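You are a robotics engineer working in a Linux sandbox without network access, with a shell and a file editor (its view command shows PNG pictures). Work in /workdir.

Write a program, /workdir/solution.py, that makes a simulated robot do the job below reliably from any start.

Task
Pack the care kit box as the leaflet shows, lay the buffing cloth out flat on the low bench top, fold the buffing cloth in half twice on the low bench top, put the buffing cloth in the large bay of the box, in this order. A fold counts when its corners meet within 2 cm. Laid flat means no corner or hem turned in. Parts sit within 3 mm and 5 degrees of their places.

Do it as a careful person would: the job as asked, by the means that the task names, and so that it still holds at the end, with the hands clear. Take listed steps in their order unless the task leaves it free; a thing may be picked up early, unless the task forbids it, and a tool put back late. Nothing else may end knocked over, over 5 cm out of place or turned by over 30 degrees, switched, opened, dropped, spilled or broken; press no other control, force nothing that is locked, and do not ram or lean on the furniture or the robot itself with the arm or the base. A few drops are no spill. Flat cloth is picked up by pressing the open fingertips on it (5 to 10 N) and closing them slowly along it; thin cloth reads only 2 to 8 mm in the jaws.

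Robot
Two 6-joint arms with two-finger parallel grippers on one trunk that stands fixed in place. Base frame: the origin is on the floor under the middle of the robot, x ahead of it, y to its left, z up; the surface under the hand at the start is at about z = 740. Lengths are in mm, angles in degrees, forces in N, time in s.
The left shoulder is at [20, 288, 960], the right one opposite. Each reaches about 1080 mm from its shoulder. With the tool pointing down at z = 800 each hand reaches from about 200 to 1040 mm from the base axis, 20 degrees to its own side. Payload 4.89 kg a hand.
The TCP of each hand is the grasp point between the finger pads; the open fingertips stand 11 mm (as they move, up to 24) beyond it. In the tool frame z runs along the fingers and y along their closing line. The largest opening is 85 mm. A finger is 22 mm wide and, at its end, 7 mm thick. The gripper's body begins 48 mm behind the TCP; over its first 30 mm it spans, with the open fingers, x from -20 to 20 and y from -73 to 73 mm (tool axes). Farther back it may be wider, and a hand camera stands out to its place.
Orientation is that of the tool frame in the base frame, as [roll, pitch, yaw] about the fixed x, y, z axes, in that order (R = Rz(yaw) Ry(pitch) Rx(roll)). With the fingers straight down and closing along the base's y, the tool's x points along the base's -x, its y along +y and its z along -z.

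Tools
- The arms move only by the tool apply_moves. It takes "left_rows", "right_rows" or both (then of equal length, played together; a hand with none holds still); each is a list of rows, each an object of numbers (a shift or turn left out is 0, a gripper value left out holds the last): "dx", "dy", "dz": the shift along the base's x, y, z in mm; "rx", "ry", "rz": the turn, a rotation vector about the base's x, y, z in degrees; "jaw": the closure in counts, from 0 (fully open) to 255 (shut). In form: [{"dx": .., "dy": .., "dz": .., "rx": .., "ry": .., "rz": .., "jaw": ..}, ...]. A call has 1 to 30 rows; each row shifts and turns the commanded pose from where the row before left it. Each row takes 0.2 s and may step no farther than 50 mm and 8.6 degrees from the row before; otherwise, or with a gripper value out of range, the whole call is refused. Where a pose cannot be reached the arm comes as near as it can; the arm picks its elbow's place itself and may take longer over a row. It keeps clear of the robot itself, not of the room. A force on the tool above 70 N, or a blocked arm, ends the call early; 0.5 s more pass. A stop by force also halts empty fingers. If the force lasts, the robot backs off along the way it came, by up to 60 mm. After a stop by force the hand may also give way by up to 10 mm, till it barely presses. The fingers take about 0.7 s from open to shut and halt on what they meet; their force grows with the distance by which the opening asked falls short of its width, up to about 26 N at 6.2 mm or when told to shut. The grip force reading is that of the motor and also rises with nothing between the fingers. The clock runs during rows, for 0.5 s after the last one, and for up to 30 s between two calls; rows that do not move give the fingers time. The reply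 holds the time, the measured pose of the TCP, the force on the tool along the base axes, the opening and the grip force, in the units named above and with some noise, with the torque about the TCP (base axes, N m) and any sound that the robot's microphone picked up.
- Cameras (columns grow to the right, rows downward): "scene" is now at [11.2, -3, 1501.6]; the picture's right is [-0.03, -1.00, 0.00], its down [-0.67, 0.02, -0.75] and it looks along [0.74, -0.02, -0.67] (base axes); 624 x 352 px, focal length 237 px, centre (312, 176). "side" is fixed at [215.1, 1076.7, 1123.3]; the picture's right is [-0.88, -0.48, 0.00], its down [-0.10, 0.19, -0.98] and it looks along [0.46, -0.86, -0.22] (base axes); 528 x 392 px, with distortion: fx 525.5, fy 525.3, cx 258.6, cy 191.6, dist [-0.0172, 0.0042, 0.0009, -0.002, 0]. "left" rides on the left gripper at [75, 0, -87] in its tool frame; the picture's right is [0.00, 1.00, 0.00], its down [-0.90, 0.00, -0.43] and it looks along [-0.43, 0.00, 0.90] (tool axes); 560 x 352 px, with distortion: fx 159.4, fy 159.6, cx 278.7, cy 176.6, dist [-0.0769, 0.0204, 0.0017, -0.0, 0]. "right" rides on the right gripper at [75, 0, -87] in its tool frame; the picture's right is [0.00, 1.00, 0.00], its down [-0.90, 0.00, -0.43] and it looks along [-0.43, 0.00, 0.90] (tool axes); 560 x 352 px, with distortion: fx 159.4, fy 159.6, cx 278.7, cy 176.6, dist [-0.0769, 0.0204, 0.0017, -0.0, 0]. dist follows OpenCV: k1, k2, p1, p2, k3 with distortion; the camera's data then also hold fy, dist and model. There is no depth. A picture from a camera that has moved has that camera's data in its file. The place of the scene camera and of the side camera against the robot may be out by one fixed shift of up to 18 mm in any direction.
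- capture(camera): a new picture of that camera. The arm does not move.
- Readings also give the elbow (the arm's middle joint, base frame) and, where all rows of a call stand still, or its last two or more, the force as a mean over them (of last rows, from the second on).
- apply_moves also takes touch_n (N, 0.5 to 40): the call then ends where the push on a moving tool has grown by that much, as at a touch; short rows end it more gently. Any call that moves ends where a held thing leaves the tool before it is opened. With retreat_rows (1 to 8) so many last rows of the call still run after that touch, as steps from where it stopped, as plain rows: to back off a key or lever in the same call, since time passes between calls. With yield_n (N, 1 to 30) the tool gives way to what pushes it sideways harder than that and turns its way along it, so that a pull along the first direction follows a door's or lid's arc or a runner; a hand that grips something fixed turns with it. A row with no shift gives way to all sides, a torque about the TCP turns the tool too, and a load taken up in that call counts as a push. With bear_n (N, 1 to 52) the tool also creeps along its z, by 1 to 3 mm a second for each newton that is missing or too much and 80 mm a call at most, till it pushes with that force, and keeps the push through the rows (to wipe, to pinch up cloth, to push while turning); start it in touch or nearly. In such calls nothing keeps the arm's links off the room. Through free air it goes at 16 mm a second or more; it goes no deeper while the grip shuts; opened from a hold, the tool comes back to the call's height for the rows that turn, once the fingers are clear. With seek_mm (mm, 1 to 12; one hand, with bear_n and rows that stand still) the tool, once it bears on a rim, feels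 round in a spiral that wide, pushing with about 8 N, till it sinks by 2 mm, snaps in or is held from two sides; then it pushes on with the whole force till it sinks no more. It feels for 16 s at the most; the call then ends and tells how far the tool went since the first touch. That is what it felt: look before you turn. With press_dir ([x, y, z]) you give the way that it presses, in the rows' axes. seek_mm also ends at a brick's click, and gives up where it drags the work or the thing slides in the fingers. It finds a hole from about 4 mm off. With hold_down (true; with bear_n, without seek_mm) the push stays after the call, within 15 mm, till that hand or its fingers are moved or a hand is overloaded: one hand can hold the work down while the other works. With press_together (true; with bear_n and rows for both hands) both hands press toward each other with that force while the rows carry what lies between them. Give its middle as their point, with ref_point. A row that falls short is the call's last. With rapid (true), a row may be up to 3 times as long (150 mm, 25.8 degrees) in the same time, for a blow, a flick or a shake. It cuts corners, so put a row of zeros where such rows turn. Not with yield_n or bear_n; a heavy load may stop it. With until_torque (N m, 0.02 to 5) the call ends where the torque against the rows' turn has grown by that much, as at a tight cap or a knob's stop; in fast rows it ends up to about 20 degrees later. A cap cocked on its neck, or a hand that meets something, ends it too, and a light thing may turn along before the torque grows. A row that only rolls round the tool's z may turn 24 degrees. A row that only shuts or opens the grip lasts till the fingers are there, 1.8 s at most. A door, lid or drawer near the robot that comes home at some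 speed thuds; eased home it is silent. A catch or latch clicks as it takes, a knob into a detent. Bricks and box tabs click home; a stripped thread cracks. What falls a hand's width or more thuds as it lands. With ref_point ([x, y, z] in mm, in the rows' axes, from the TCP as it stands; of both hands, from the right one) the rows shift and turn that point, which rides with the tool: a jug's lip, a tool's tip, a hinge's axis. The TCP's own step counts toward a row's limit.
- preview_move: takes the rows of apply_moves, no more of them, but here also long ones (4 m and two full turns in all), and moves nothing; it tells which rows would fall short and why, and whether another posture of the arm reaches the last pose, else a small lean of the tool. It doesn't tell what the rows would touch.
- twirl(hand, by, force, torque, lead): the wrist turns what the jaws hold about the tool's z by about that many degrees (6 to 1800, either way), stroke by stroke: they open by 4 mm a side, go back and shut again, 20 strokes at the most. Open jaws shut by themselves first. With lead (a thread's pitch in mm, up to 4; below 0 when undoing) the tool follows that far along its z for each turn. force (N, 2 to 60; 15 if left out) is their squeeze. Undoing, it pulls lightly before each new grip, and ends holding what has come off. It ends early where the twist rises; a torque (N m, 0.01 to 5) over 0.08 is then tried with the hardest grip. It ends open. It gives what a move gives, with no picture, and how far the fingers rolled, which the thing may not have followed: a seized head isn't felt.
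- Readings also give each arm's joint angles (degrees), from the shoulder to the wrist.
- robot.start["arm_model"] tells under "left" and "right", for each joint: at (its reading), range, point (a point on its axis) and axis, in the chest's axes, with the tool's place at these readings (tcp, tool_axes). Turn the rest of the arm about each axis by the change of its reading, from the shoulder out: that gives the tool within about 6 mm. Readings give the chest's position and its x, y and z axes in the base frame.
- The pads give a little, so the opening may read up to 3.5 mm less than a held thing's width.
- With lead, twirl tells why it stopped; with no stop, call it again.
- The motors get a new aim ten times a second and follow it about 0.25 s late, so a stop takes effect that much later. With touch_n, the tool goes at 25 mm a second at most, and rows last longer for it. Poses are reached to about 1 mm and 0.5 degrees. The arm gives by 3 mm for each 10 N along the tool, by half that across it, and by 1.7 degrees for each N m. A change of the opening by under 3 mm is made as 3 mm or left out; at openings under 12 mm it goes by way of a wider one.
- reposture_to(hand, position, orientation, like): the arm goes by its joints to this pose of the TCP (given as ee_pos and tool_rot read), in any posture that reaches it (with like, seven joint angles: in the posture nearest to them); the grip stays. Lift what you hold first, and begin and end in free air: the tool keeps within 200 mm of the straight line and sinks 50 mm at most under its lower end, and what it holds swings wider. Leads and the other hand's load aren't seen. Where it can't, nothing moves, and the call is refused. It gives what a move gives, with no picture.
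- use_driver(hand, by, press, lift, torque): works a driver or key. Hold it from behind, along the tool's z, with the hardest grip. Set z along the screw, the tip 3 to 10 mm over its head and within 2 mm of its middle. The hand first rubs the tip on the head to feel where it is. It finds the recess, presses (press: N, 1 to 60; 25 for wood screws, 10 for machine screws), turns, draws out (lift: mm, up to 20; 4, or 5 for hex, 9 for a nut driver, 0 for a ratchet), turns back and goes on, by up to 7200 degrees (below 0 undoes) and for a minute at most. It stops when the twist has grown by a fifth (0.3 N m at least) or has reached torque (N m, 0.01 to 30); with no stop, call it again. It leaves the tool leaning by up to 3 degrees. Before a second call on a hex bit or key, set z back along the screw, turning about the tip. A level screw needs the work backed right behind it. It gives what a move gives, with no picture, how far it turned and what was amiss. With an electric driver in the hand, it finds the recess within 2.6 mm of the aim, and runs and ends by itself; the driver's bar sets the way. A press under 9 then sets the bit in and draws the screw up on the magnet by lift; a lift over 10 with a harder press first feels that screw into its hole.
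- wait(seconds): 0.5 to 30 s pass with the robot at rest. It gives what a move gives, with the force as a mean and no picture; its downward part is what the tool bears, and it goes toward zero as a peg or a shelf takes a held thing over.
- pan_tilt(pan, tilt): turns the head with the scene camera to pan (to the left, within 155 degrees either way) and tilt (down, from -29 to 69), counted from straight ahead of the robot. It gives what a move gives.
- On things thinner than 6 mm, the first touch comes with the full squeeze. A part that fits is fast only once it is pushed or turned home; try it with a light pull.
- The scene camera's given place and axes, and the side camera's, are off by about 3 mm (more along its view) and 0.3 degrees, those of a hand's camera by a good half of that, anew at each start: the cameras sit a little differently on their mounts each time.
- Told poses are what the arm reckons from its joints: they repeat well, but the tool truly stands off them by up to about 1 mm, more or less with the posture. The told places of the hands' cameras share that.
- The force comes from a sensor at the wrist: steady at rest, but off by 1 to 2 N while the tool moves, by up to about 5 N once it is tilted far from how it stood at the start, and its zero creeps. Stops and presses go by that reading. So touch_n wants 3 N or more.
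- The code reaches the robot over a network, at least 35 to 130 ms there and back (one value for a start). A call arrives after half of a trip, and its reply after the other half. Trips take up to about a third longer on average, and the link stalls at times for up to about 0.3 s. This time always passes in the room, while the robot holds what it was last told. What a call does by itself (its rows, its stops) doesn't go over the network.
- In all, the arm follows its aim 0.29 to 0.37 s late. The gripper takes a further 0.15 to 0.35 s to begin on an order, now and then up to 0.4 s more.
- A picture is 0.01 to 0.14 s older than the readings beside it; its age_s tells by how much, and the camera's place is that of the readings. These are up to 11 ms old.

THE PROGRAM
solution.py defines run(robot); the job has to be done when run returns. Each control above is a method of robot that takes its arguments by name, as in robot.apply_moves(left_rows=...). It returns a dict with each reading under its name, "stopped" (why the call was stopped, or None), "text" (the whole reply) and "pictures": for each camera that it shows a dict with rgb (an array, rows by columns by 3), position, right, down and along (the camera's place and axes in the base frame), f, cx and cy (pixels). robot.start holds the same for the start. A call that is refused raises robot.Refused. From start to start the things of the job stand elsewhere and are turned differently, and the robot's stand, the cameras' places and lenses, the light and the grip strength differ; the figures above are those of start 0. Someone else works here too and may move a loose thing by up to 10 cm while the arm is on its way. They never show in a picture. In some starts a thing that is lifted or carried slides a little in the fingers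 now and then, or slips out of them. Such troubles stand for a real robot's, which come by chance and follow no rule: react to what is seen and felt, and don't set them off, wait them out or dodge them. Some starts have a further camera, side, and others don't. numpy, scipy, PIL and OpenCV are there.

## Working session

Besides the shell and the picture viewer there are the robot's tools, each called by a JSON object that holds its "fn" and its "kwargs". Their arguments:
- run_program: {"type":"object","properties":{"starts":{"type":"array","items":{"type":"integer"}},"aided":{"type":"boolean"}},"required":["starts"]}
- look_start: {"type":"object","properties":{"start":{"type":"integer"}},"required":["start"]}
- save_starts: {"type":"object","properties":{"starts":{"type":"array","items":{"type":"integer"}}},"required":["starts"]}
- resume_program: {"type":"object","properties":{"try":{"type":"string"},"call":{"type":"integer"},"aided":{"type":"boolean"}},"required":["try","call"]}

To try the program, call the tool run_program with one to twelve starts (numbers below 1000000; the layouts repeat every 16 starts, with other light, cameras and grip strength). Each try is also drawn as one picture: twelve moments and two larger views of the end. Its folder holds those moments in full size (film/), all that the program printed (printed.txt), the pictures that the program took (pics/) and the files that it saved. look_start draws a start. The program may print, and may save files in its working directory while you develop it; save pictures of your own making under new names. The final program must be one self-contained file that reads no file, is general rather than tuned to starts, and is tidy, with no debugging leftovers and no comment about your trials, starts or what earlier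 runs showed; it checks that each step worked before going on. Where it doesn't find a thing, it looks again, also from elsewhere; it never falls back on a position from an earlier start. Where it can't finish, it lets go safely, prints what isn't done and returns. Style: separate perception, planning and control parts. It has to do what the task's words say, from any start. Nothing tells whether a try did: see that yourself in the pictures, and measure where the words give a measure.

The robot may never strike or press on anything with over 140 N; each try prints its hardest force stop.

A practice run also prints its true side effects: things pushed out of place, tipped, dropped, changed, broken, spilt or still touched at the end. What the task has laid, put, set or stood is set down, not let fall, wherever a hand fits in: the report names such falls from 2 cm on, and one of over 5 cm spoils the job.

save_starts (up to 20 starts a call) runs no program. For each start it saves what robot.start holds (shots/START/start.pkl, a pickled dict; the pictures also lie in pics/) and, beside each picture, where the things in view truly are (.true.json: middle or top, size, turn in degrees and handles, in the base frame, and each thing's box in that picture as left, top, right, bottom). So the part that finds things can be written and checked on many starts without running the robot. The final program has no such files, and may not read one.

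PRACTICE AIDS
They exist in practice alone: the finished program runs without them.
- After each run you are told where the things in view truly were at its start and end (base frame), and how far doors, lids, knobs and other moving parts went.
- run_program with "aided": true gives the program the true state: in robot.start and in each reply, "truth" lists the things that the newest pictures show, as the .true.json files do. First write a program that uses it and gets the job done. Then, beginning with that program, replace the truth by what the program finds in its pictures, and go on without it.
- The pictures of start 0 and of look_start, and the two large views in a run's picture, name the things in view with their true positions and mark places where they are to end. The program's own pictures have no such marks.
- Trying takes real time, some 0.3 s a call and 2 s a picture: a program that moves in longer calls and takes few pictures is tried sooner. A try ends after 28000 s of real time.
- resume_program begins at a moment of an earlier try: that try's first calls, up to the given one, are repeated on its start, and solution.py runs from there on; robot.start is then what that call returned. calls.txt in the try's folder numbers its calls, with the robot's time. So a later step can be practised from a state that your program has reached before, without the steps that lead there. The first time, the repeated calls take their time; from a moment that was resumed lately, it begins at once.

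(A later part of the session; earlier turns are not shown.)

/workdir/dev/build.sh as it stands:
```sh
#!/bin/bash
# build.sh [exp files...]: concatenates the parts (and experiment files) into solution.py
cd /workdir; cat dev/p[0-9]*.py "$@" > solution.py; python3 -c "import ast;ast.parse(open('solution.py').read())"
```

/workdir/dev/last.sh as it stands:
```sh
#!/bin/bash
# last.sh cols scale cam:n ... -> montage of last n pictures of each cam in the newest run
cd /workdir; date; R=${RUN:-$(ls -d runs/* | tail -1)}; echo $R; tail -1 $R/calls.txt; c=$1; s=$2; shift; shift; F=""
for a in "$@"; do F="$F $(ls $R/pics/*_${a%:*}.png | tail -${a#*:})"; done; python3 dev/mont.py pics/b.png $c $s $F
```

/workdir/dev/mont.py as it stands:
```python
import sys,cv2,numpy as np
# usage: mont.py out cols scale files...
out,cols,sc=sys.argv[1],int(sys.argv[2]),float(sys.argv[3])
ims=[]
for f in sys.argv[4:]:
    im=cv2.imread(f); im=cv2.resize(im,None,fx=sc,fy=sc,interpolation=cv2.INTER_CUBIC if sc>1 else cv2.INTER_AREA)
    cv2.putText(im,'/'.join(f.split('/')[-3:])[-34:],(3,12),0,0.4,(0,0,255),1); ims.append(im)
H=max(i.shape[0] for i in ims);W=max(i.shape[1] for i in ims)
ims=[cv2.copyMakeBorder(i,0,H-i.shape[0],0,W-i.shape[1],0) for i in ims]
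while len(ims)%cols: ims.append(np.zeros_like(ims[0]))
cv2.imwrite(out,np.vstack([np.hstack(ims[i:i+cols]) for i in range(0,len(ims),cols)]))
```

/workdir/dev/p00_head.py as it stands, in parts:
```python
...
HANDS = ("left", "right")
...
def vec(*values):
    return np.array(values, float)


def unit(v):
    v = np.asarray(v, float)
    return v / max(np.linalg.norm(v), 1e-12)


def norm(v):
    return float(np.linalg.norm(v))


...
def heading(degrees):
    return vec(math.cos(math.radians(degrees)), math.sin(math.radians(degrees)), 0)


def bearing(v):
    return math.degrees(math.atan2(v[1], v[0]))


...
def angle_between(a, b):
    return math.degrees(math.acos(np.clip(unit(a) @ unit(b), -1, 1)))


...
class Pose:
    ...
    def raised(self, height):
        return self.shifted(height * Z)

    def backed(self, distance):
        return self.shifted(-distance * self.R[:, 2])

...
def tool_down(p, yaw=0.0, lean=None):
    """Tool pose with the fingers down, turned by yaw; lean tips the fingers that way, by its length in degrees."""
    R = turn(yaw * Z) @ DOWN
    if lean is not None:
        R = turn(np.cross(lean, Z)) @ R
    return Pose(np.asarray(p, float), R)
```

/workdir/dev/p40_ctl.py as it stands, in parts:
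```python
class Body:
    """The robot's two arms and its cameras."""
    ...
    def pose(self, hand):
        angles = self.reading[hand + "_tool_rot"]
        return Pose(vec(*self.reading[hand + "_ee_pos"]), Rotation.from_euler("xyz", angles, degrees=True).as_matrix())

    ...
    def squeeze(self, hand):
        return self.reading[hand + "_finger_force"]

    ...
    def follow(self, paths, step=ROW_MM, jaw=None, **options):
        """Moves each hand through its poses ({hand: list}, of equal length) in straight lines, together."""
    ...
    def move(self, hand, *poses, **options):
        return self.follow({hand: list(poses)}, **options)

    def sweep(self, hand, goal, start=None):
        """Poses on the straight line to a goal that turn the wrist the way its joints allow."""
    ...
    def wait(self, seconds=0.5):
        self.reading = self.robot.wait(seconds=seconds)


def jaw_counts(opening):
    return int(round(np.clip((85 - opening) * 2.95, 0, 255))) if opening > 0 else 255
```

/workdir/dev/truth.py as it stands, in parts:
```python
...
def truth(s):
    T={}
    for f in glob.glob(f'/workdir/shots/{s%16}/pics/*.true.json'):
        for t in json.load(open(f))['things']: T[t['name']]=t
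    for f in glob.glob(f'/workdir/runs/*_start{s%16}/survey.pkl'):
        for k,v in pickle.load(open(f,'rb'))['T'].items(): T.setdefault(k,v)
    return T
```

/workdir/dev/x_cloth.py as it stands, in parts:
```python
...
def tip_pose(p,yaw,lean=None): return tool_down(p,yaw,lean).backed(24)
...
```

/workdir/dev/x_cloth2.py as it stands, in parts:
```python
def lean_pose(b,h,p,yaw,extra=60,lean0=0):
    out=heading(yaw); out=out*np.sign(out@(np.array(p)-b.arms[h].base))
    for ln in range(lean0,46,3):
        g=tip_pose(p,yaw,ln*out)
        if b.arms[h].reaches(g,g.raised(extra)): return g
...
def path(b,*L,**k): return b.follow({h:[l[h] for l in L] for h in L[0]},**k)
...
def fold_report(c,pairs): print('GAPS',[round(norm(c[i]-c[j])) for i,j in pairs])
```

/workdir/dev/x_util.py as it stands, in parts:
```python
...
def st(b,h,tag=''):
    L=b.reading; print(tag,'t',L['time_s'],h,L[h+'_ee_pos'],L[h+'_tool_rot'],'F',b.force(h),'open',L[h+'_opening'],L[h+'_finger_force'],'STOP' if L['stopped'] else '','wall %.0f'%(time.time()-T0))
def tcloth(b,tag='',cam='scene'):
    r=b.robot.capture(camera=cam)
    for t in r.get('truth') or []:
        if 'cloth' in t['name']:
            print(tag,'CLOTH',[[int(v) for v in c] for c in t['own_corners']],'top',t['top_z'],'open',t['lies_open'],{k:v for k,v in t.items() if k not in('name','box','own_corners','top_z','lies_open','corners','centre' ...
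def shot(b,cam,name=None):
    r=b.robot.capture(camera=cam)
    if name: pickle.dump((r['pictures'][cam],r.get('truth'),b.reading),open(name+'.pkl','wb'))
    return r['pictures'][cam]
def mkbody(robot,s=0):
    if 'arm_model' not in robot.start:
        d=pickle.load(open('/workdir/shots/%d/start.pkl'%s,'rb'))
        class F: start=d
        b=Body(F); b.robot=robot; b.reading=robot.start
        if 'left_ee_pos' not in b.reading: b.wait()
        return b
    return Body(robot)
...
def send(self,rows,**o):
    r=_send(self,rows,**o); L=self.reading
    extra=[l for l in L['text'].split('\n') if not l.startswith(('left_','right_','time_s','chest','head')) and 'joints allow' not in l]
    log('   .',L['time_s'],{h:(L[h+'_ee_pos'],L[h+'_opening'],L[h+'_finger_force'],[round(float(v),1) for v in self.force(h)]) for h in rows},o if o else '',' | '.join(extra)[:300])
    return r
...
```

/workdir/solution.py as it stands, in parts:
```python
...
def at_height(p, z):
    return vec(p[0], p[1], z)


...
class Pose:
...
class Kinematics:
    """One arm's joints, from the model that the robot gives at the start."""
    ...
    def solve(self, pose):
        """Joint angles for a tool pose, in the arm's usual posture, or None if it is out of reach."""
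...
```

```bash
cd /workdir; cat dev/truth.py; python3 - <<'E'
import sys; sys.path.insert(0,'dev')
from truth import truth
for k,t in truth(0).items(): print(t)
E
cat runs/013_start0/log.txt | grep -A1 "bear_n" | cut -c1-260 | head -40; tail -12 runs/013_start0/calls.txt | cut -c1-200
```

```text
import json,glob,pickle,os
def truth(s):
    T={}
    for f in glob.glob(f'/workdir/shots/{s%16}/pics/*.true.json'):
        for t in json.load(open(f))['things']: T[t['name']]=t
    for f in glob.glob(f'/workdir/runs/*_start{s%16}/survey.pkl'):
        for k,v in pickle.load(open(f,'rb'))['T'].items(): T.setdefault(k,v)
    return T
{'name': 'care kit box', 'centre': [812.0, 246.0, 756.0], 'size': [208.0, 270.0, 32.0], 'yaw': 163.0, 'tilt': 0, 'foot_top_z': [740.0, 772.0], 'box': [273, 153, 397, 242]}
{'name': 'box divider', 'centre': [658.0, -471.0, 762.0], 'size': [197.0, 8.0, 26.0], 'yaw': -105.0, 'tilt': 0, 'foot_top_z': [749.0, 775.0], 'box': [-49, 136, 92, 165]}
{'name': 'well rack', 'centre': [750.0, -535.0, 767.0], 'size': [189.0, 52.0, 36.0], 'yaw': -90.0, 'tilt': 0, 'foot_top_z': [749.0, 785.0], 'box': [-48, 175, 87, 202]}
{'name': 'board oil bottle', 'centre': [959.0, -512.0, 794.0], 'size': [36.0, 36.0, 90.0], 'yaw': 79.0, 'tilt': 0, 'foot_top_z': [749.0, 839.0], 'box': [53, 234, 101, 267]}
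{'name': 'beeswax tin', 'centre': [847.0, -463.0, 769.0], 'size': [40.0, 40.0, 40.0], 'yaw': 2.0, 'tilt': 0, 'foot_top_z': [749.0, 789.0], 'box': [68, 206, 99, 226]}
{'name': 'wax applicator', 'centre': [919.0, -368.0, 754.0], 'size': [32.0, 32.0, 54.0], 'yaw': 153.0, 'tilt': 95, 'foot_top_z': [733.0, 776.0], 'box': [117, 225, 140, 236]}
{'name': 'sanding cork', 'centre': [904.0, -493.0, 776.0], 'size': [26.0, 26.0, 55.0], 'yaw': -40.0, 'tilt': 0, 'foot_top_z': [749.0, 804.0], 'box': [65, 223, 97, 243]}
{'name': 'buffing cloth', 'centre': [836.0, -201.0, 757.0], 'corners': [[938.0, -119.0, 741.0], [712.0, -199.0, 756.0], [710.0, -202.0, 743.0], [954.0, -247.0, 778.0]], 'top_z': 799.0, 'own_corners': [[710.0, -202.0, 743.0], [812.0, -231.0, 741.0], [938.0, -119.0, 741.0], [830.0, -276.0, 741.0]], 'lies_open': 0.27, 'box': [149, 169, 191, 247]}
{'name': 'low bench top', 'top': [1010.0, -200.0, 740.0], 'size': [1340.0, 780.0], 'yaw': -90.0}
{'name': 'large bay of the box', 'top': [821.0, 276.0, 746.0], 'size': [188.0, 188.0], 'yaw': 163.0}
{'name': 'care kit job board', 'centre': [805.0, -535.0, 750.0], 'size': [220.0, 310.0, 20.0], 'yaw': -90.0, 'tilt': 0, 'foot_top_z': [740.0, 760.0], 'box': [-61, 144, 123, 246]}
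   . 55.4 {'left': ([907.8, -18.0, 767.2], 1.9, 25.9, [-0.4, -0.0, 6.3])} {'bear_n': 6, 'press_dir': [0, 0, -1]} 
   . 64.6 {'right': ([931.6, -250.1, 765.0], 6.4, 4.8, [-0.4, 5.1, 6.1])} {'bear_n': 6, 'press_dir': [0, 0, -1]} 
   . 69.1 {'left': ([679.3, 22.2, 1082.5], 1.9, 26.0, [-0.1, -1.7, 0.4]), 'right': ([679.0, -203.9, 1082.0], 1.9, 25.6, [0.7, 1.7, -0.1])}  
--
   . 82.2 {'left': ([922.1, 21.9, 764.7], 40.6, 0.0, [-0.3, -0.4, 1.5])} {'bear_n': 3, 'press_dir': [0, 0, -1]} 
   . 84.7 {'right': ([924.7, -202.1, 763.1], 40.6, 0.1, [0.1, -0.0, 1.6])} {'bear_n': 3, 'press_dir': [0, 0, -1]} 
   . 86.3 {'left': ([921.7, 22.3, 823.4], 40.6, 0.0, [0.0, -0.4, 0.0]), 'right': ([924.9, -201.9, 822.5], 40.6, 0.1, [-0.1, 0.0, 0.0])}  
48 70.5 s capture
49 76.4 s apply_moves
50 76.5 s capture
51 77.9 s apply_moves
52 79.3 s apply_moves
53 82.2 s apply_moves
54 84.7 s apply_moves
55 86.3 s apply_moves
56 86.4 s capture
57 89.1 s apply_moves
58 89.2 s capture
59 90.3 s wait
```

```bash
cd /workdir; cat >> dev/x_cloth2.py <<'E'
def close_rows(opening,shift,n=4):
    js=list(np.linspace(jaw_counts(opening),jaw_counts(12),n+1)[1:])+[255]
    w=[(opening-12)/n/opening]*n+[12/opening]
    return [dict(jaw=int(j),dx=float(shift[0]*k),dy=float(shift[1]*k)) for j,k in zip(js,w)]+[{},{}]
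def pinchN(b,G,inward,opening=40,force=6):
    b.follow({h:b.sweep(h,G[h].raised(50))[-1:]+[G[h].raised(10)] for h in G},jaw=opening)
    for h in G: b.move(h,G[h].raised(-12),touch_n=4)
    b.send({h:close_rows(opening,inward[h]) for h in G},bear_n=force,press_dir=[0,0,-1])
    for h in G: st(b,h,'pinch')
def views(b,c,name=None):
    m=c.mean(0)
    b.follow({'left':[tool_down([600,250,950])],'right':[tool_down([m[0]+20,m[1],880])]},jaw=85); shot(b,'right',name)
    b.move('right',tool_down([m[0]-130,m[1],830],0,25*X)); shot(b,'right')
E
cat > dev/e9.py <<'E'
def run(robot):
    b=mkbody(robot)
    c=tcloth(b); e=unit(c[1]-c[2]); n=np.cross(e,Z); yaw=bearing(n)
    b.move('right',tool_down([800,-300,900]))
    P={'left':c[1]-25*e-10*n,'right':c[2]+25*e-10*n}
    pinchN(b,{h:lean_pose(b,h,P[h],yaw) for h in P},{'left':-12*e,'right':12*e})
    S={h:b.pose(h).backed(-24).p for h in P}; l0={h:angle_between(b.pose(h).R[:,2],-Z) for h in P}
    w=norm(S['left']-S['right'])/2; m0=(S['left']+S['right'])/2
    c=tcloth(b); shot(b,'left')
    e1=unit(c[0]-c[3]); m1=(c[0]+c[3])/2+vec(0,0,15)
    L=[]
    for s in np.linspace(0,1,11)[1:]:
        m=m0+(m1-m0)*(1-np.cos(np.pi*s))/2+Z*85*np.sin(np.pi*s); ee=unit(e+(e1-e)*s); yy=bearing(np.cross(ee,Z))
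        L.append({h:tip_pose(m+sg*w*ee,yy,(l0[h]+(45-l0[h])*s)*heading(yy)) for h,sg in (('left',1),('right',-1))})
    path(b,*L,step=20); st(b,'left'); st(b,'right'); c=tcloth(b); shot(b,'side'); shot(b,'left')
    b.send({h:[{'jaw':100},{},{}] for h in HANDS}); tcloth(b); shot(b,'left')
    b.follow({h:[b.pose(h).backed(60)] for h in HANDS},step=15); c=tcloth(b); fold_report(c,[(0,1),(2,3)]); shot(b,'side')
    views(b,c,'fold1'); b.wait()
E
dev/build.sh dev/x_util.py dev/x_cloth.py dev/x_cloth2.py dev/e9.py
```

```text
(no output)
```

{"fn": "resume_program", "kwargs": {"try": "013_start0", "call": 59, "aided": true}}

```text
start 0: the program ran to its end; ended at 117 s after 23 calls; force stops 0; side effects: none; picture: runs/015_start0/film.png
truly, at the start (base frame, mm): care kit box middle [812.0, 246.0, 756.0], turned 163.0 degrees; box divider middle [658.0, -471.0, 762.0], turned -105.0 degrees; well rack middle [750.0, -535.0, 767.0], turned -90.0 degrees; board oil bottle middle [959.0, -512.0, 794.0], turned 79.0 degrees; beeswax tin middle [847.0, -463.0, 769.0], turned 2.0 degrees; wax applicator middle [919.0, -368.0, 754.0], turned 153.0 degrees; sanding cork middle [904.0, -493.0, 776.0], turned -40.0 degrees; buffing cloth middle [836.0, -201.0, 757.0], its own corners [[710.0, -202.0, 743.0], [812.0, -231.0, 741.0], [938.0, -119.0, 741.0], [830.0, -276.0, 741.0]], 27% lying open; low bench top top [1010.0, -200.0, 740.0], turned -90.0 degrees; large bay of the box top [821.0, 276.0, 746.0], turned 163.0 degrees; care kit job board middle [805.0, -535.0, 750.0], turned -90.0 degrees
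truly, at the end (base frame, mm): care kit box middle [812.0, 246.0, 756.0], turned 163.0 degrees; box divider middle [658.0, -471.0, 762.0], turned -105.0 degrees; well rack middle [750.0, -535.0, 767.0], turned -90.0 degrees; board oil bottle middle [959.0, -512.0, 794.0], turned 79.0 degrees; beeswax tin middle [847.0, -463.0, 769.0], turned 2.0 degrees; wax applicator middle [919.0, -368.0, 754.0], turned 153.0 degrees; sanding cork middle [904.0, -493.0, 776.0], turned -40.0 degrees; buffing cloth middle [695.0, -76.0, 744.0], its own corners [[658.0, 72.0, 741.0], [686.0, 8.0, 743.0], [597.0, -195.0, 762.0], [649.0, -220.0, 741.0]], 50% lying open; low bench top top [1010.0, -200.0, 740.0], turned -90.0 degrees; large bay of the box top [821.0, 276.0, 746.0], turned 163.0 degrees
 CLOTH [[658, 59, 741], [930, 41, 741], [943, -221, 741], [648, -223, 741]] top 758.0 open 0.96 {}
pinch t 100.4 left [917.5, 3.4, 768.5] [179.7, 12.2, -177.0] F [-0.75  1.25  7.34] open 1.9 26.1  wall 25
pinch t 100.4 right [932.0, -185.3, 764.9] [180.0, 0.2, -177.4] F [-0.49 -1.69  6.85] open 1.9 9.6  wall 25
 CLOTH [[668, 68, 745], [931, 24, 741], [942, -191, 740], [650, -222, 741]] top 758.0 open 0.87 {}
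 t 106.5 left [646.6, 19.0, 773.4] [-179.9, 44.6, 176.3] F [ 1.1 -2.6  2.7] open 1.6 25.4  wall 52
 t 106.5 right [635.4, -169.7, 771.7] [-179.9, 44.7, 176.6] F [ 0.4 -2.5  0.6] open 1.9 9.1  wall 52
 CLOTH [[657, 71, 741], [688, 26, 742], [663, -179, 751], [649, -220, 741]] top 777.0 open 0.44 {}
 CLOTH [[658, 72, 741], [691, 11, 744], [656, -206, 749], [649, -220, 741]] top 768.0 open 0.46 {}
 CLOTH [[658, 72, 741], [686, 8, 743], [597, -195, 762], [649, -220, 741]] top 766.0 open 0.5 {}
GAPS [70, 61]
```

```bash
cd /workdir; dev/last.sh 3 1 left:3 side:1 right:2
```

```text
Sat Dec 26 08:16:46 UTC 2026
runs/015_start0
82 116.6 s wait
```

View /workdir/pics/b.png

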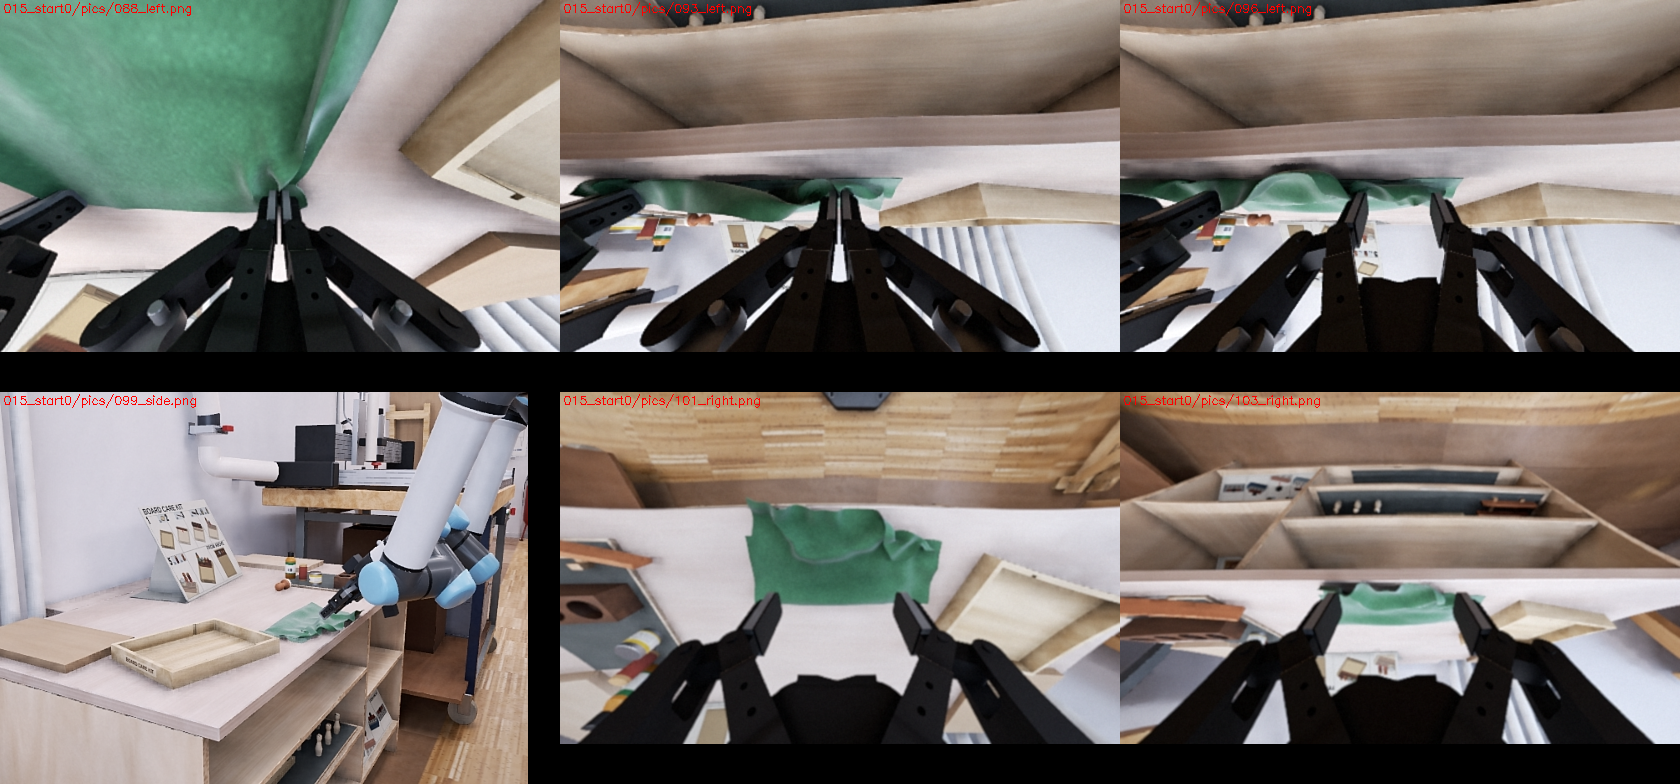

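```bash
cd /workdir; python3 - <<'E'
import cv2,numpy as np
R='runs/015_start0/pics/'
a=cv2.imread(R+'101_right.png')[80:240,150:420]; b=cv2.imread(R+'093_left.png')[140:260,0:400]; c=cv2.imread(R+'096_left.png')[140:260,0:400]
f=lambda im:cv2.resize(im,(1200,int(im.shape[0]*1200/im.shape[1])),interpolation=cv2.INTER_CUBIC)
cv2.imwrite('pics/b.png',np.vstack([f(a),f(b),f(c)]))
E
cut -c1-250 runs/015_start0/log.txt
```

```text
   . 92.3 {'right': ([799.8, -299.7, 900.6], 85.1, 0.0, [-0.2, 0.6, 0.6])}  
   . 95.3 {'left': ([916.3, 16.0, 774.3], 40.6, 0.0, [-0.4, 0.0, 0.7]), 'right': ([932.3, -196.4, 775.0], 40.6, 0.0, [-0.4, 0.4, 0.1])}  
   . 96.8 {'left': ([916.7, 15.1, 765.3], 40.6, 0.3, [0.1, -0.6, 1.8])} {'touch_n': 4} stopped in row 1 (left hand): the force on the tool changed by as much as was asked; the commanded pose now lies on the row's line, as far along as the tool got
   . 98.3 {'right': ([932.7, -196.4, 763.2], 41.3, 0.3, [-0.1, 0.2, 1.4])} {'touch_n': 4} stopped in row 1 (right hand): the force on the tool changed by as much as was asked; the commanded pose now lies on the row's line, as far along as the tool go
   . 100.4 {'left': ([917.5, 3.4, 768.5], 1.9, 26.1, [-0.8, 1.2, 7.3]), 'right': ([932.0, -185.3, 764.9], 1.9, 9.6, [-0.5, -1.7, 6.8])} {'bear_n': 6, 'press_dir': [0, 0, -1]} 
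   . 106.5 {'left': ([646.6, 19.0, 773.4], 1.6, 25.4, [1.1, -2.6, 2.7]), 'right': ([635.4, -169.7, 771.7], 1.9, 9.1, [0.4, -2.5, 0.6])}  
   . 109.1 {'left': ([646.7, 19.0, 773.5], 51.5, 0.0, [1.2, -2.7, 2.6]), 'right': ([635.3, -169.7, 771.5], 51.5, 0.1, [0.6, -2.7, 0.5])}  
   . 111.2 {'left': ([604.8, 21.3, 815.6], 51.5, 0.0, [1.4, -2.3, 1.9]), 'right': ([593.4, -166.9, 813.9], 51.5, 0.0, [0.6, -2.5, -0.2])}  
   . 113.6 {'left': ([599.8, 249.6, 951.8], 85.1, 0.1, [0.3, -0.1, 0.0]), 'right': ([668.2, -83.6, 880.4], 85.1, 0.0, [-0.3, 0.1, -0.4])}  
   . 115.4 {'right': ([517.1, -84.0, 829.8], 85.1, 0.0, [0.4, -1.6, 0.4])}  
```

View /workdir/pics/b.png

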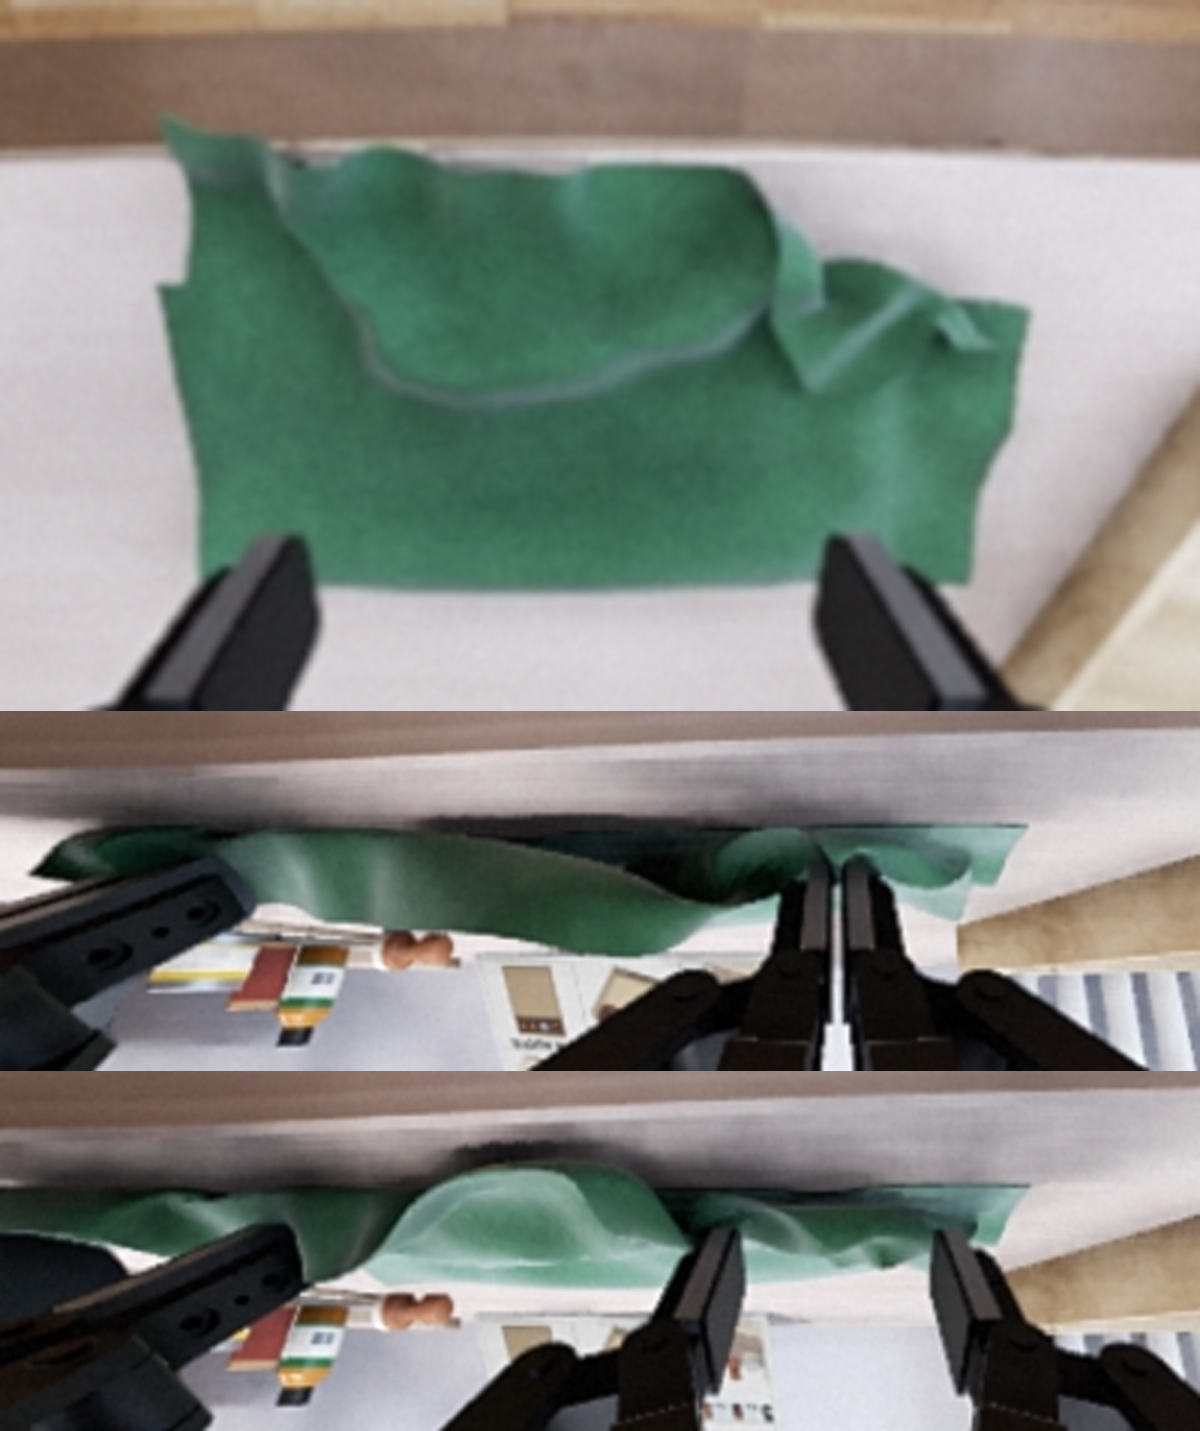

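```bash
cd /workdir; cat >> dev/x_cloth2.py <<'E'
SIDE={'left':1,'right':-1}
def hem_pose(h,tip,pitch,yaw=0,side=None):
    # fingers pointing along heading(yaw), pitched down; camera outward
    z=heading(yaw)*math.cos(math.radians(pitch))-Z*math.sin(math.radians(pitch)); x=(side or SIDE[h])*heading(yaw+90)
    return Pose(np.array(tip,float),np.column_stack([x,np.cross(z,x),z])).backed(24)
E
cat > dev/e10.py <<'E'
def run(robot):
    b=mkbody(robot)
    c=tcloth(b); e=unit(c[0]-c[3]); n=np.cross(e,Z); yaw=bearing(n)
    b.move('right',tool_down([700,-300,900]))
    P={'left':c[0]-30*e+45*n,'right':c[3]+30*e+45*n}
    G={h:tip_pose(at_height(P[h],741),0) for h in P}
    b.follow({h:[G[h].raised(50),G[h].raised(10)] for h in G},jaw=0)
    for h in G: b.move(h,G[h].raised(-12),touch_n=3)
    sh={'left':596-c[0][0],'right':596-c[3][0]}
    b.send({h:[{}]+[dict(dx=sh[h]/6)]*6+[{}] for h in G},bear_n=4,press_dir=[0,0,-1])
    b.follow({h:[b.pose(h).raised(60)] for h in G}); c=tcloth(b); shot(b,'left')
    b.follow({h:[hem_pose(h,[560,c[i][1]-SIDE[h]*18,800],45),hem_pose(h,[570,c[i][1]-SIDE[h]*18,738],0)] for h,i in (('left',0),('right',3))},jaw=45)
    shot(b,'left'); st(b,'left'); st(b,'right'); b.wait()
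E
dev/build.sh dev/x_util.py dev/x_cloth.py dev/x_cloth2.py dev/e10.py; python3 - <<'E'
import pickle,sys
exec(open('solution.py').read().split('import time, pickle')[0])
d=pickle.load(open('shots/0/start.pkl','rb'))
K={h:Kinematics(d,h) for h in HANDS}
SIDE={'left':1,'right':-1}
def hem_pose(h,tip,pitch,yaw=0):
    z=heading(yaw)*math.cos(math.radians(pitch))-Z*math.sin(math.radians(pitch)); x=SIDE[h]*heading(yaw+90)
    return Pose(np.array(tip,float),np.column_stack([x,np.cross(z,x),z])).backed(24)
for h,y in (('left',40),('left',130),('right',-200),('right',0)):
    for x,z,p in ((570,740,0),(618,740,0),(750,880,45),(870,745,90),(870,745,105),(870,745,80)):
        q=K[h].solve(hem_pose(h,[x,y,z],p)); print(h,y,x,z,p,None if q is None else q.round())
E
```

```text
left 40 570 740 0 None
left 40 618 740 0 [ 36.  81.  93. 264. 126. -90.]
left 40 750 880 45 [ 25.  40.  97. 179. 107. -72.]
left 40 870 745 90 [ 17.  71.  32. 103.  90. -73.]
left 40 870 745 105 None
left 40 870 745 80 [ 17.  64.  49. 123.  93. -73.]
left 130 570 740 0 None
left 130 618 740 0 None
left 130 750 880 45 [ 17.  36. 106. 185. 102. -78.]
left 130 870 745 90 [ 11.  64.  46. 110.  90. -79.]
left 130 870 745 105 None
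left 130 870 745 80 [ 11.  59.  60. 129.  92. -79.]
right -200 570 740 0 None
right -200 618 740 0 None
right -200 750 880 45 [ 10.  33. 111. 189.  97. -83.]
right -200 870 745 90 [  6.  60.  53. 114.  90. -84.]
right -200 870 745 105 [  6.  75.  22.  82.  89. -85.]
right -200 870 745 80 [  6.  56.  66. 132.  91. -84.]
right 0 570 740 0 [ 44.  81.  92. 263. 134. -90.]
right 0 618 740 0 [ 40.  81.  88. 259. 130. -90.]
right 0 750 880 45 [ 28.  42.  92. 176. 109. -69.]
right 0 870 745 90 [ 19.  77.  21.  97.  90. -71.]
right 0 870 745 105 None
right 0 870 745 80 [ 20.  68.  42. 119.  93. -70.]
```

```bash
cd /workdir; python3 - <<'E'
import pickle,sys
exec(open('solution.py').read().split('import time, pickle')[0])
d=pickle.load(open('shots/0/start.pkl','rb'))
K={h:Kinematics(d,h) for h in HANDS}
print(K['left'].range)
SIDE={'left':1,'right':-1}
def hem_pose(h,tip,pitch,yaw=0):
    z=heading(yaw)*math.cos(math.radians(pitch))-Z*math.sin(math.radians(pitch)); x=SIDE[h]*heading(yaw+90)
    return Pose(np.array(tip,float),np.column_stack([x,np.cross(z,x),z])).backed(24)
for h,y in (('left',40),('left',130),('left',200),('right',-200),('right',0)):
    for x,z,p in ((570,750,10),(570,750,15),(618,740,5),(618,740,10),(618,740,15)):
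        q=K[h].solve(hem_pose(h,[x,y,z],p)); print(h,y,x,z,p,None if q is None else q.round())
E
sed -i 's/738\],0)/750],15)/' dev/e10.py; dev/build.sh dev/x_util.py dev/x_cloth.py dev/x_cloth2.py dev/e10.py
```

```text
[[-170.  170.]
 [ -95.  112.]
 [   2.  164.]
 [ -66.  273.]
 [-170.  170.]
 [-175.  175.]]
left 40 570 750 10 [ 40.  72. 107. 256. 129. -82.]
left 40 570 750 15 [ 39.  68. 110. 250. 128. -78.]
left 40 618 740 5 [ 36.  77.  98. 259. 126. -86.]
left 40 618 740 10 [ 36.  74. 101. 253. 125. -83.]
left 40 618 740 15 [ 36.  70. 105. 247. 124. -80.]
left 130 570 750 10 None
left 130 570 750 15 [ 29.  69. 120. 263. 117. -82.]
left 130 618 740 5 None
left 130 618 740 10 [ 26.  74. 111. 264. 115. -85.]
left 130 618 740 15 [ 25.  70. 114. 258. 114. -83.]
left 200 570 750 10 None
left 200 570 750 15 None
left 200 618 740 5 None
left 200 618 740 10 None
left 200 618 740 15 [ 15.  71. 121. 267. 105. -86.]
right -200 570 750 10 None
right -200 570 750 15 None
right -200 618 740 5 None
right -200 618 740 10 None
right -200 618 740 15 [ 15.  71. 121. 266. 105. -86.]
right 0 570 750 10 [ 43.  72. 102. 250. 133. -81.]
right 0 570 750 15 [ 43.  69. 105. 244. 131. -76.]
right 0 618 740 5 [ 40.  78.  92. 254. 130. -86.]
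right 0 618 740 10 [ 40.  74.  96. 248. 129. -82.]
right 0 618 740 15 [ 39.  71. 100. 241. 128. -78.]
```

{"fn": "resume_program", "kwargs": {"try": "013_start0", "call": 59, "aided": true}}

```text
start 0: the program ran to its end; ended at 107 s after 12 calls; force stops 0; side effects: none; picture: runs/016_start0/film.png
truly, at the start (base frame, mm): care kit box middle [812.0, 246.0, 756.0], turned 163.0 degrees; box divider middle [658.0, -471.0, 762.0], turned -105.0 degrees; well rack middle [750.0, -535.0, 767.0], turned -90.0 degrees; board oil bottle middle [959.0, -512.0, 794.0], turned 79.0 degrees; beeswax tin middle [847.0, -463.0, 769.0], turned 2.0 degrees; wax applicator middle [919.0, -368.0, 754.0], turned 153.0 degrees; sanding cork middle [904.0, -493.0, 776.0], turned -40.0 degrees; buffing cloth middle [836.0, -201.0, 757.0], its own corners [[710.0, -202.0, 743.0], [812.0, -231.0, 741.0], [938.0, -119.0, 741.0], [830.0, -276.0, 741.0]], 27% lying open; low bench top top [1010.0, -200.0, 740.0], turned -90.0 degrees; large bay of the box top [821.0, 276.0, 746.0], turned 163.0 degrees; care kit job board middle [805.0, -535.0, 750.0], turned -90.0 degrees
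truly, at the end (base frame, mm): care kit box middle [812.0, 246.0, 756.0], turned 163.0 degrees; box divider middle [658.0, -471.0, 762.0], turned -105.0 degrees; well rack middle [750.0, -535.0, 767.0], turned -90.0 degrees; board oil bottle middle [959.0, -512.0, 794.0], turned 79.0 degrees; beeswax tin middle [847.0, -463.0, 769.0], turned 2.0 degrees; wax applicator middle [919.0, -368.0, 754.0], turned 153.0 degrees; sanding cork middle [904.0, -493.0, 776.0], turned -40.0 degrees; buffing cloth middle [741.0, -76.0, 741.0], its own corners [[595.0, 69.0, 736.0], [879.0, 63.0, 741.0], [892.0, -218.0, 741.0], [597.0, -224.0, 738.0]], 98% lying open; low bench top top [1010.0, -200.0, 740.0], turned -90.0 degrees; large bay of the box top [821.0, 276.0, 746.0], turned 163.0 degrees; small skittle middle [695.0, -220.0, 375.0], turned -90.0 degrees; care kit job board middle [805.0, -535.0, 750.0], turned -90.0 degrees; small skittle middle [695.0, -150.0, 375.0], turned -90.0 degrees; small skittle middle [695.0, -290.0, 375.0], turned -90.0 degrees
 CLOTH [[658, 59, 741], [930, 41, 741], [943, -221, 741], [648, -223, 741]] top 758.0 open 0.96 {}
 CLOTH [[595, 69, 736], [879, 63, 741], [892, -218, 741], [597, -224, 738]] top 751.0 open 0.98 {}
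 t 106.1 left [546.4, 51.3, 756.5] [105.2, 0.1, 89.8] F [ 2.4 -4.6  5.1] open 46.1 0.0  wall 35
 t 106.1 right [547.3, -205.4, 756.7] [-105.4, -0.2, -90.3] F [ 0.4 -4.3  0.4] open 46.1 0.1  wall 35
```

```bash
cd /workdir; dev/last.sh 3 1 left:2 scene:1; cut -c1-250 $(ls -d runs/* | tail -1)/log.txt
```

```text
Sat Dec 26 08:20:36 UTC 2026
runs/016_start0
71 107.3 s wait
   . 92.6 {'right': ([700.1, -299.9, 901.1], 85.1, 0.0, [-0.5, 0.2, 0.1])}  
   . 94.9 {'left': ([702.2, 27.7, 775.1], 0.0, 21.4, [-0.2, -0.2, 1.0]), 'right': ([694.0, -194.9, 774.1], 0.0, 21.0, [-0.1, 0.1, 0.2])}  
   . 96.3 {'left': ([702.4, 27.8, 765.2], 0.0, 21.2, [0.0, 0.3, 2.6])} {'touch_n': 3} stopped in row 1 (left hand): the force on the tool changed by as much as was asked; the commanded pose now lies on the row's line, as far along as the tool got
   . 97.8 {'right': ([694.5, -195.1, 764.8], 0.0, 21.2, [0.0, -0.1, 1.1])} {'touch_n': 3} stopped in row 1 (right hand): the force on the tool changed by as much as was asked; the commanded pose now lies on the row's line, as far along as the tool go
   . 100.1 {'left': ([640.2, 27.4, 765.1], 0.0, 20.8, [1.3, -0.1, 4.2]), 'right': ([642.5, -194.5, 764.6], 0.0, 21.5, [1.0, 0.2, 4.6])} {'bear_n': 4, 'press_dir': [0, 0, -1]} 
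   . 101.5 {'left': ([640.4, 27.6, 824.8], 0.0, 20.6, [-0.4, -0.2, -0.5]), 'right': ([642.0, -194.5, 824.5], 0.0, 21.2, [-0.2, 0.1, -0.6])}  
   . 106.1 {'left': ([546.4, 51.3, 756.5], 46.1, 0.0, [2.4, -4.6, 5.1]), 'right': ([547.3, -205.4, 756.7], 46.1, 0.1, [0.4, -4.3, 0.4])}  
```

View /workdir/pics/b.png

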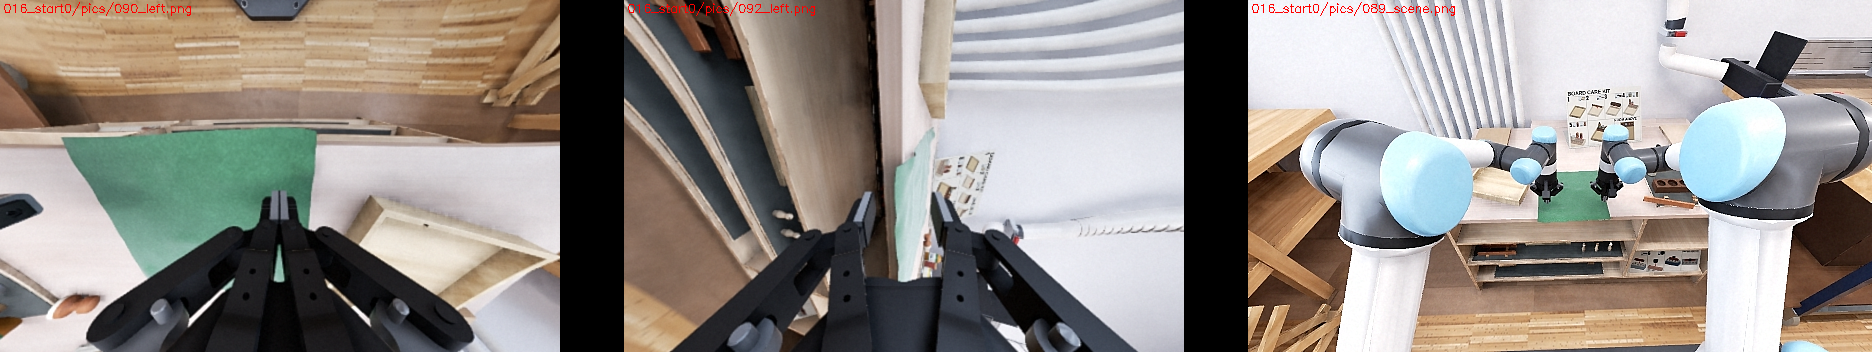

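```bash
cd /workdir
cat > dev/e11.py <<'E'
def run(robot):
    b=mkbody(robot); Body.aim=Body.pose
    c=tcloth(b)
    I={'left':(0,1),'right':(3,2)}; T={h:vec(616,c[I[h][0]][1]-SIDE[h]*18,739) for h in I}
    path(b,{h:hem_pose(h,T[h],15) for h in I},step=15)
    b.send({h:[{'jaw':255},{}] for h in I}); st(b,'left'); st(b,'right'); tcloth(b); shot(b,'left')
    m0=(T['left']+T['right'])/2; w=norm(T['left']-T['right'])/2; d=616-(c[0][0]+c[3][0])/2
    e1=unit(c[1]-c[2]); n1=np.cross(e1,Z); m1=(c[1]+c[2])/2-(d-8)*n1; m1[2]=750; L=norm(m1-m0)
    def at(s,z,p,yaw): 
        m=at_height(m0+(m1-m0)*s,z); return {h:hem_pose(h,m+SIDE[h]*w*heading(yaw+90),p,yaw) for h in I}
    y1=bearing(n1)
    path(b,at(0,755,15,0),at(.15,790,30,0),at(.42,850,55,y1/2),step=20); tcloth(b); shot(b,'side'); shot(b,'left')
    path(b,at(.6,845,70,y1),at(.9,775,85,y1),at(1,750,88,y1),step=20); tcloth(b); shot(b,'side'); shot(b,'left')
    b.send({h:[{'jaw':100},{},{}] for h in HANDS}); tcloth(b); shot(b,'left')
    b.follow({h:[b.pose(h).raised(60)] for h in HANDS},step=15); c=tcloth(b); fold_report(c,[(0,1),(2,3)])
    b.follow({'left':[tool_down([700,250,900],-45)],'right':[tool_down([c.mean(0)[0]-30,c.mean(0)[1],880])]},jaw=85); shot(b,'right','fold1'); b.wait()
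E
dev/build.sh dev/x_util.py dev/x_cloth.py dev/x_cloth2.py dev/e11.py
```

```text
(no output)
```

{"fn": "resume_program", "kwargs": {"try": "016_start0", "call": 71, "aided": true}}

```text
start 0: the program ran to its end; ended at 127 s after 21 calls; force stops 0; side effects: none; picture: runs/017_start0/film.png
truly, at the start (base frame, mm): care kit box middle [812.0, 246.0, 756.0], turned 163.0 degrees; box divider middle [658.0, -471.0, 762.0], turned -105.0 degrees; well rack middle [750.0, -535.0, 767.0], turned -90.0 degrees; board oil bottle middle [959.0, -512.0, 794.0], turned 79.0 degrees; beeswax tin middle [847.0, -463.0, 769.0], turned 2.0 degrees; wax applicator middle [919.0, -368.0, 754.0], turned 153.0 degrees; sanding cork middle [904.0, -493.0, 776.0], turned -40.0 degrees; buffing cloth middle [836.0, -201.0, 757.0], its own corners [[710.0, -202.0, 743.0], [812.0, -231.0, 741.0], [938.0, -119.0, 741.0], [830.0, -276.0, 741.0]], 27% lying open; low bench top top [1010.0, -200.0, 740.0], turned -90.0 degrees; large bay of the box top [821.0, 276.0, 746.0], turned 163.0 degrees; care kit job board middle [805.0, -535.0, 750.0], turned -90.0 degrees
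truly, at the end (base frame, mm): care kit box middle [812.0, 246.0, 756.0], turned 163.0 degrees; box divider middle [658.0, -471.0, 762.0], turned -105.0 degrees; well rack middle [750.0, -535.0, 767.0], turned -90.0 degrees; board oil bottle middle [959.0, -512.0, 794.0], turned 79.0 degrees; beeswax tin middle [847.0, -463.0, 769.0], turned 2.0 degrees; wax applicator middle [919.0, -368.0, 754.0], turned 153.0 degrees; sanding cork middle [904.0, -493.0, 776.0], turned -40.0 degrees; buffing cloth middle [828.0, -79.0, 742.0], its own corners [[891.0, 70.0, 750.0], [887.0, 66.0, 741.0], [905.0, -222.0, 741.0], [908.0, -220.0, 747.0]], 51% lying open; low bench top top [1010.0, -200.0, 740.0], turned -90.0 degrees; large bay of the box top [821.0, 276.0, 746.0], turned 163.0 degrees; care kit leaflet middle [1203.0, -281.0, 873.0], turned -82.0 degrees
 CLOTH [[595, 69, 736], [879, 63, 741], [892, -218, 741], [597, -224, 738]] top 751.0 open 0.98 {}
 t 111.0 left [587.9, 50.8, 745.8] [105.1, -0.5, 90.1] F [-8.28 -3.27  2.69] open 2.9 26.1  wall 42
 t 111.0 right [587.3, -207.3, 745.3] [-104.5, 0.3, -89.9] F [-9.28 -4.83  0.42] open 1.9 25.4  wall 42
 CLOTH [[592, 69, 745], [879, 64, 741], [889, -220, 741], [594, -224, 744]] top 750.0 open 0.99 {}
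 CLOTH [[714, 68, 866], [879, 64, 741], [889, -220, 741], [723, -223, 864]] top 869.0 open 0.61 {}
 CLOTH [[866, 68, 770], [888, 63, 741], [906, -222, 741], [880, -222, 767]] top 772.0 open 0.49 {}
 CLOTH [[891, 70, 750], [887, 66, 741], [906, -222, 741], [904, -217, 757]] top 757.0 open 0.51 {}
 CLOTH [[891, 70, 750], [887, 66, 741], [905, -222, 741], [908, -220, 747]] top 750.0 open 0.51 {}
GAPS [11, 7]
```

```bash
cd /workdir; dev/last.sh 3 1 left:4 side:1 right:1
```

```text
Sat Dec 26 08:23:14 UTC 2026
runs/017_start0
92 126.7 s wait
```

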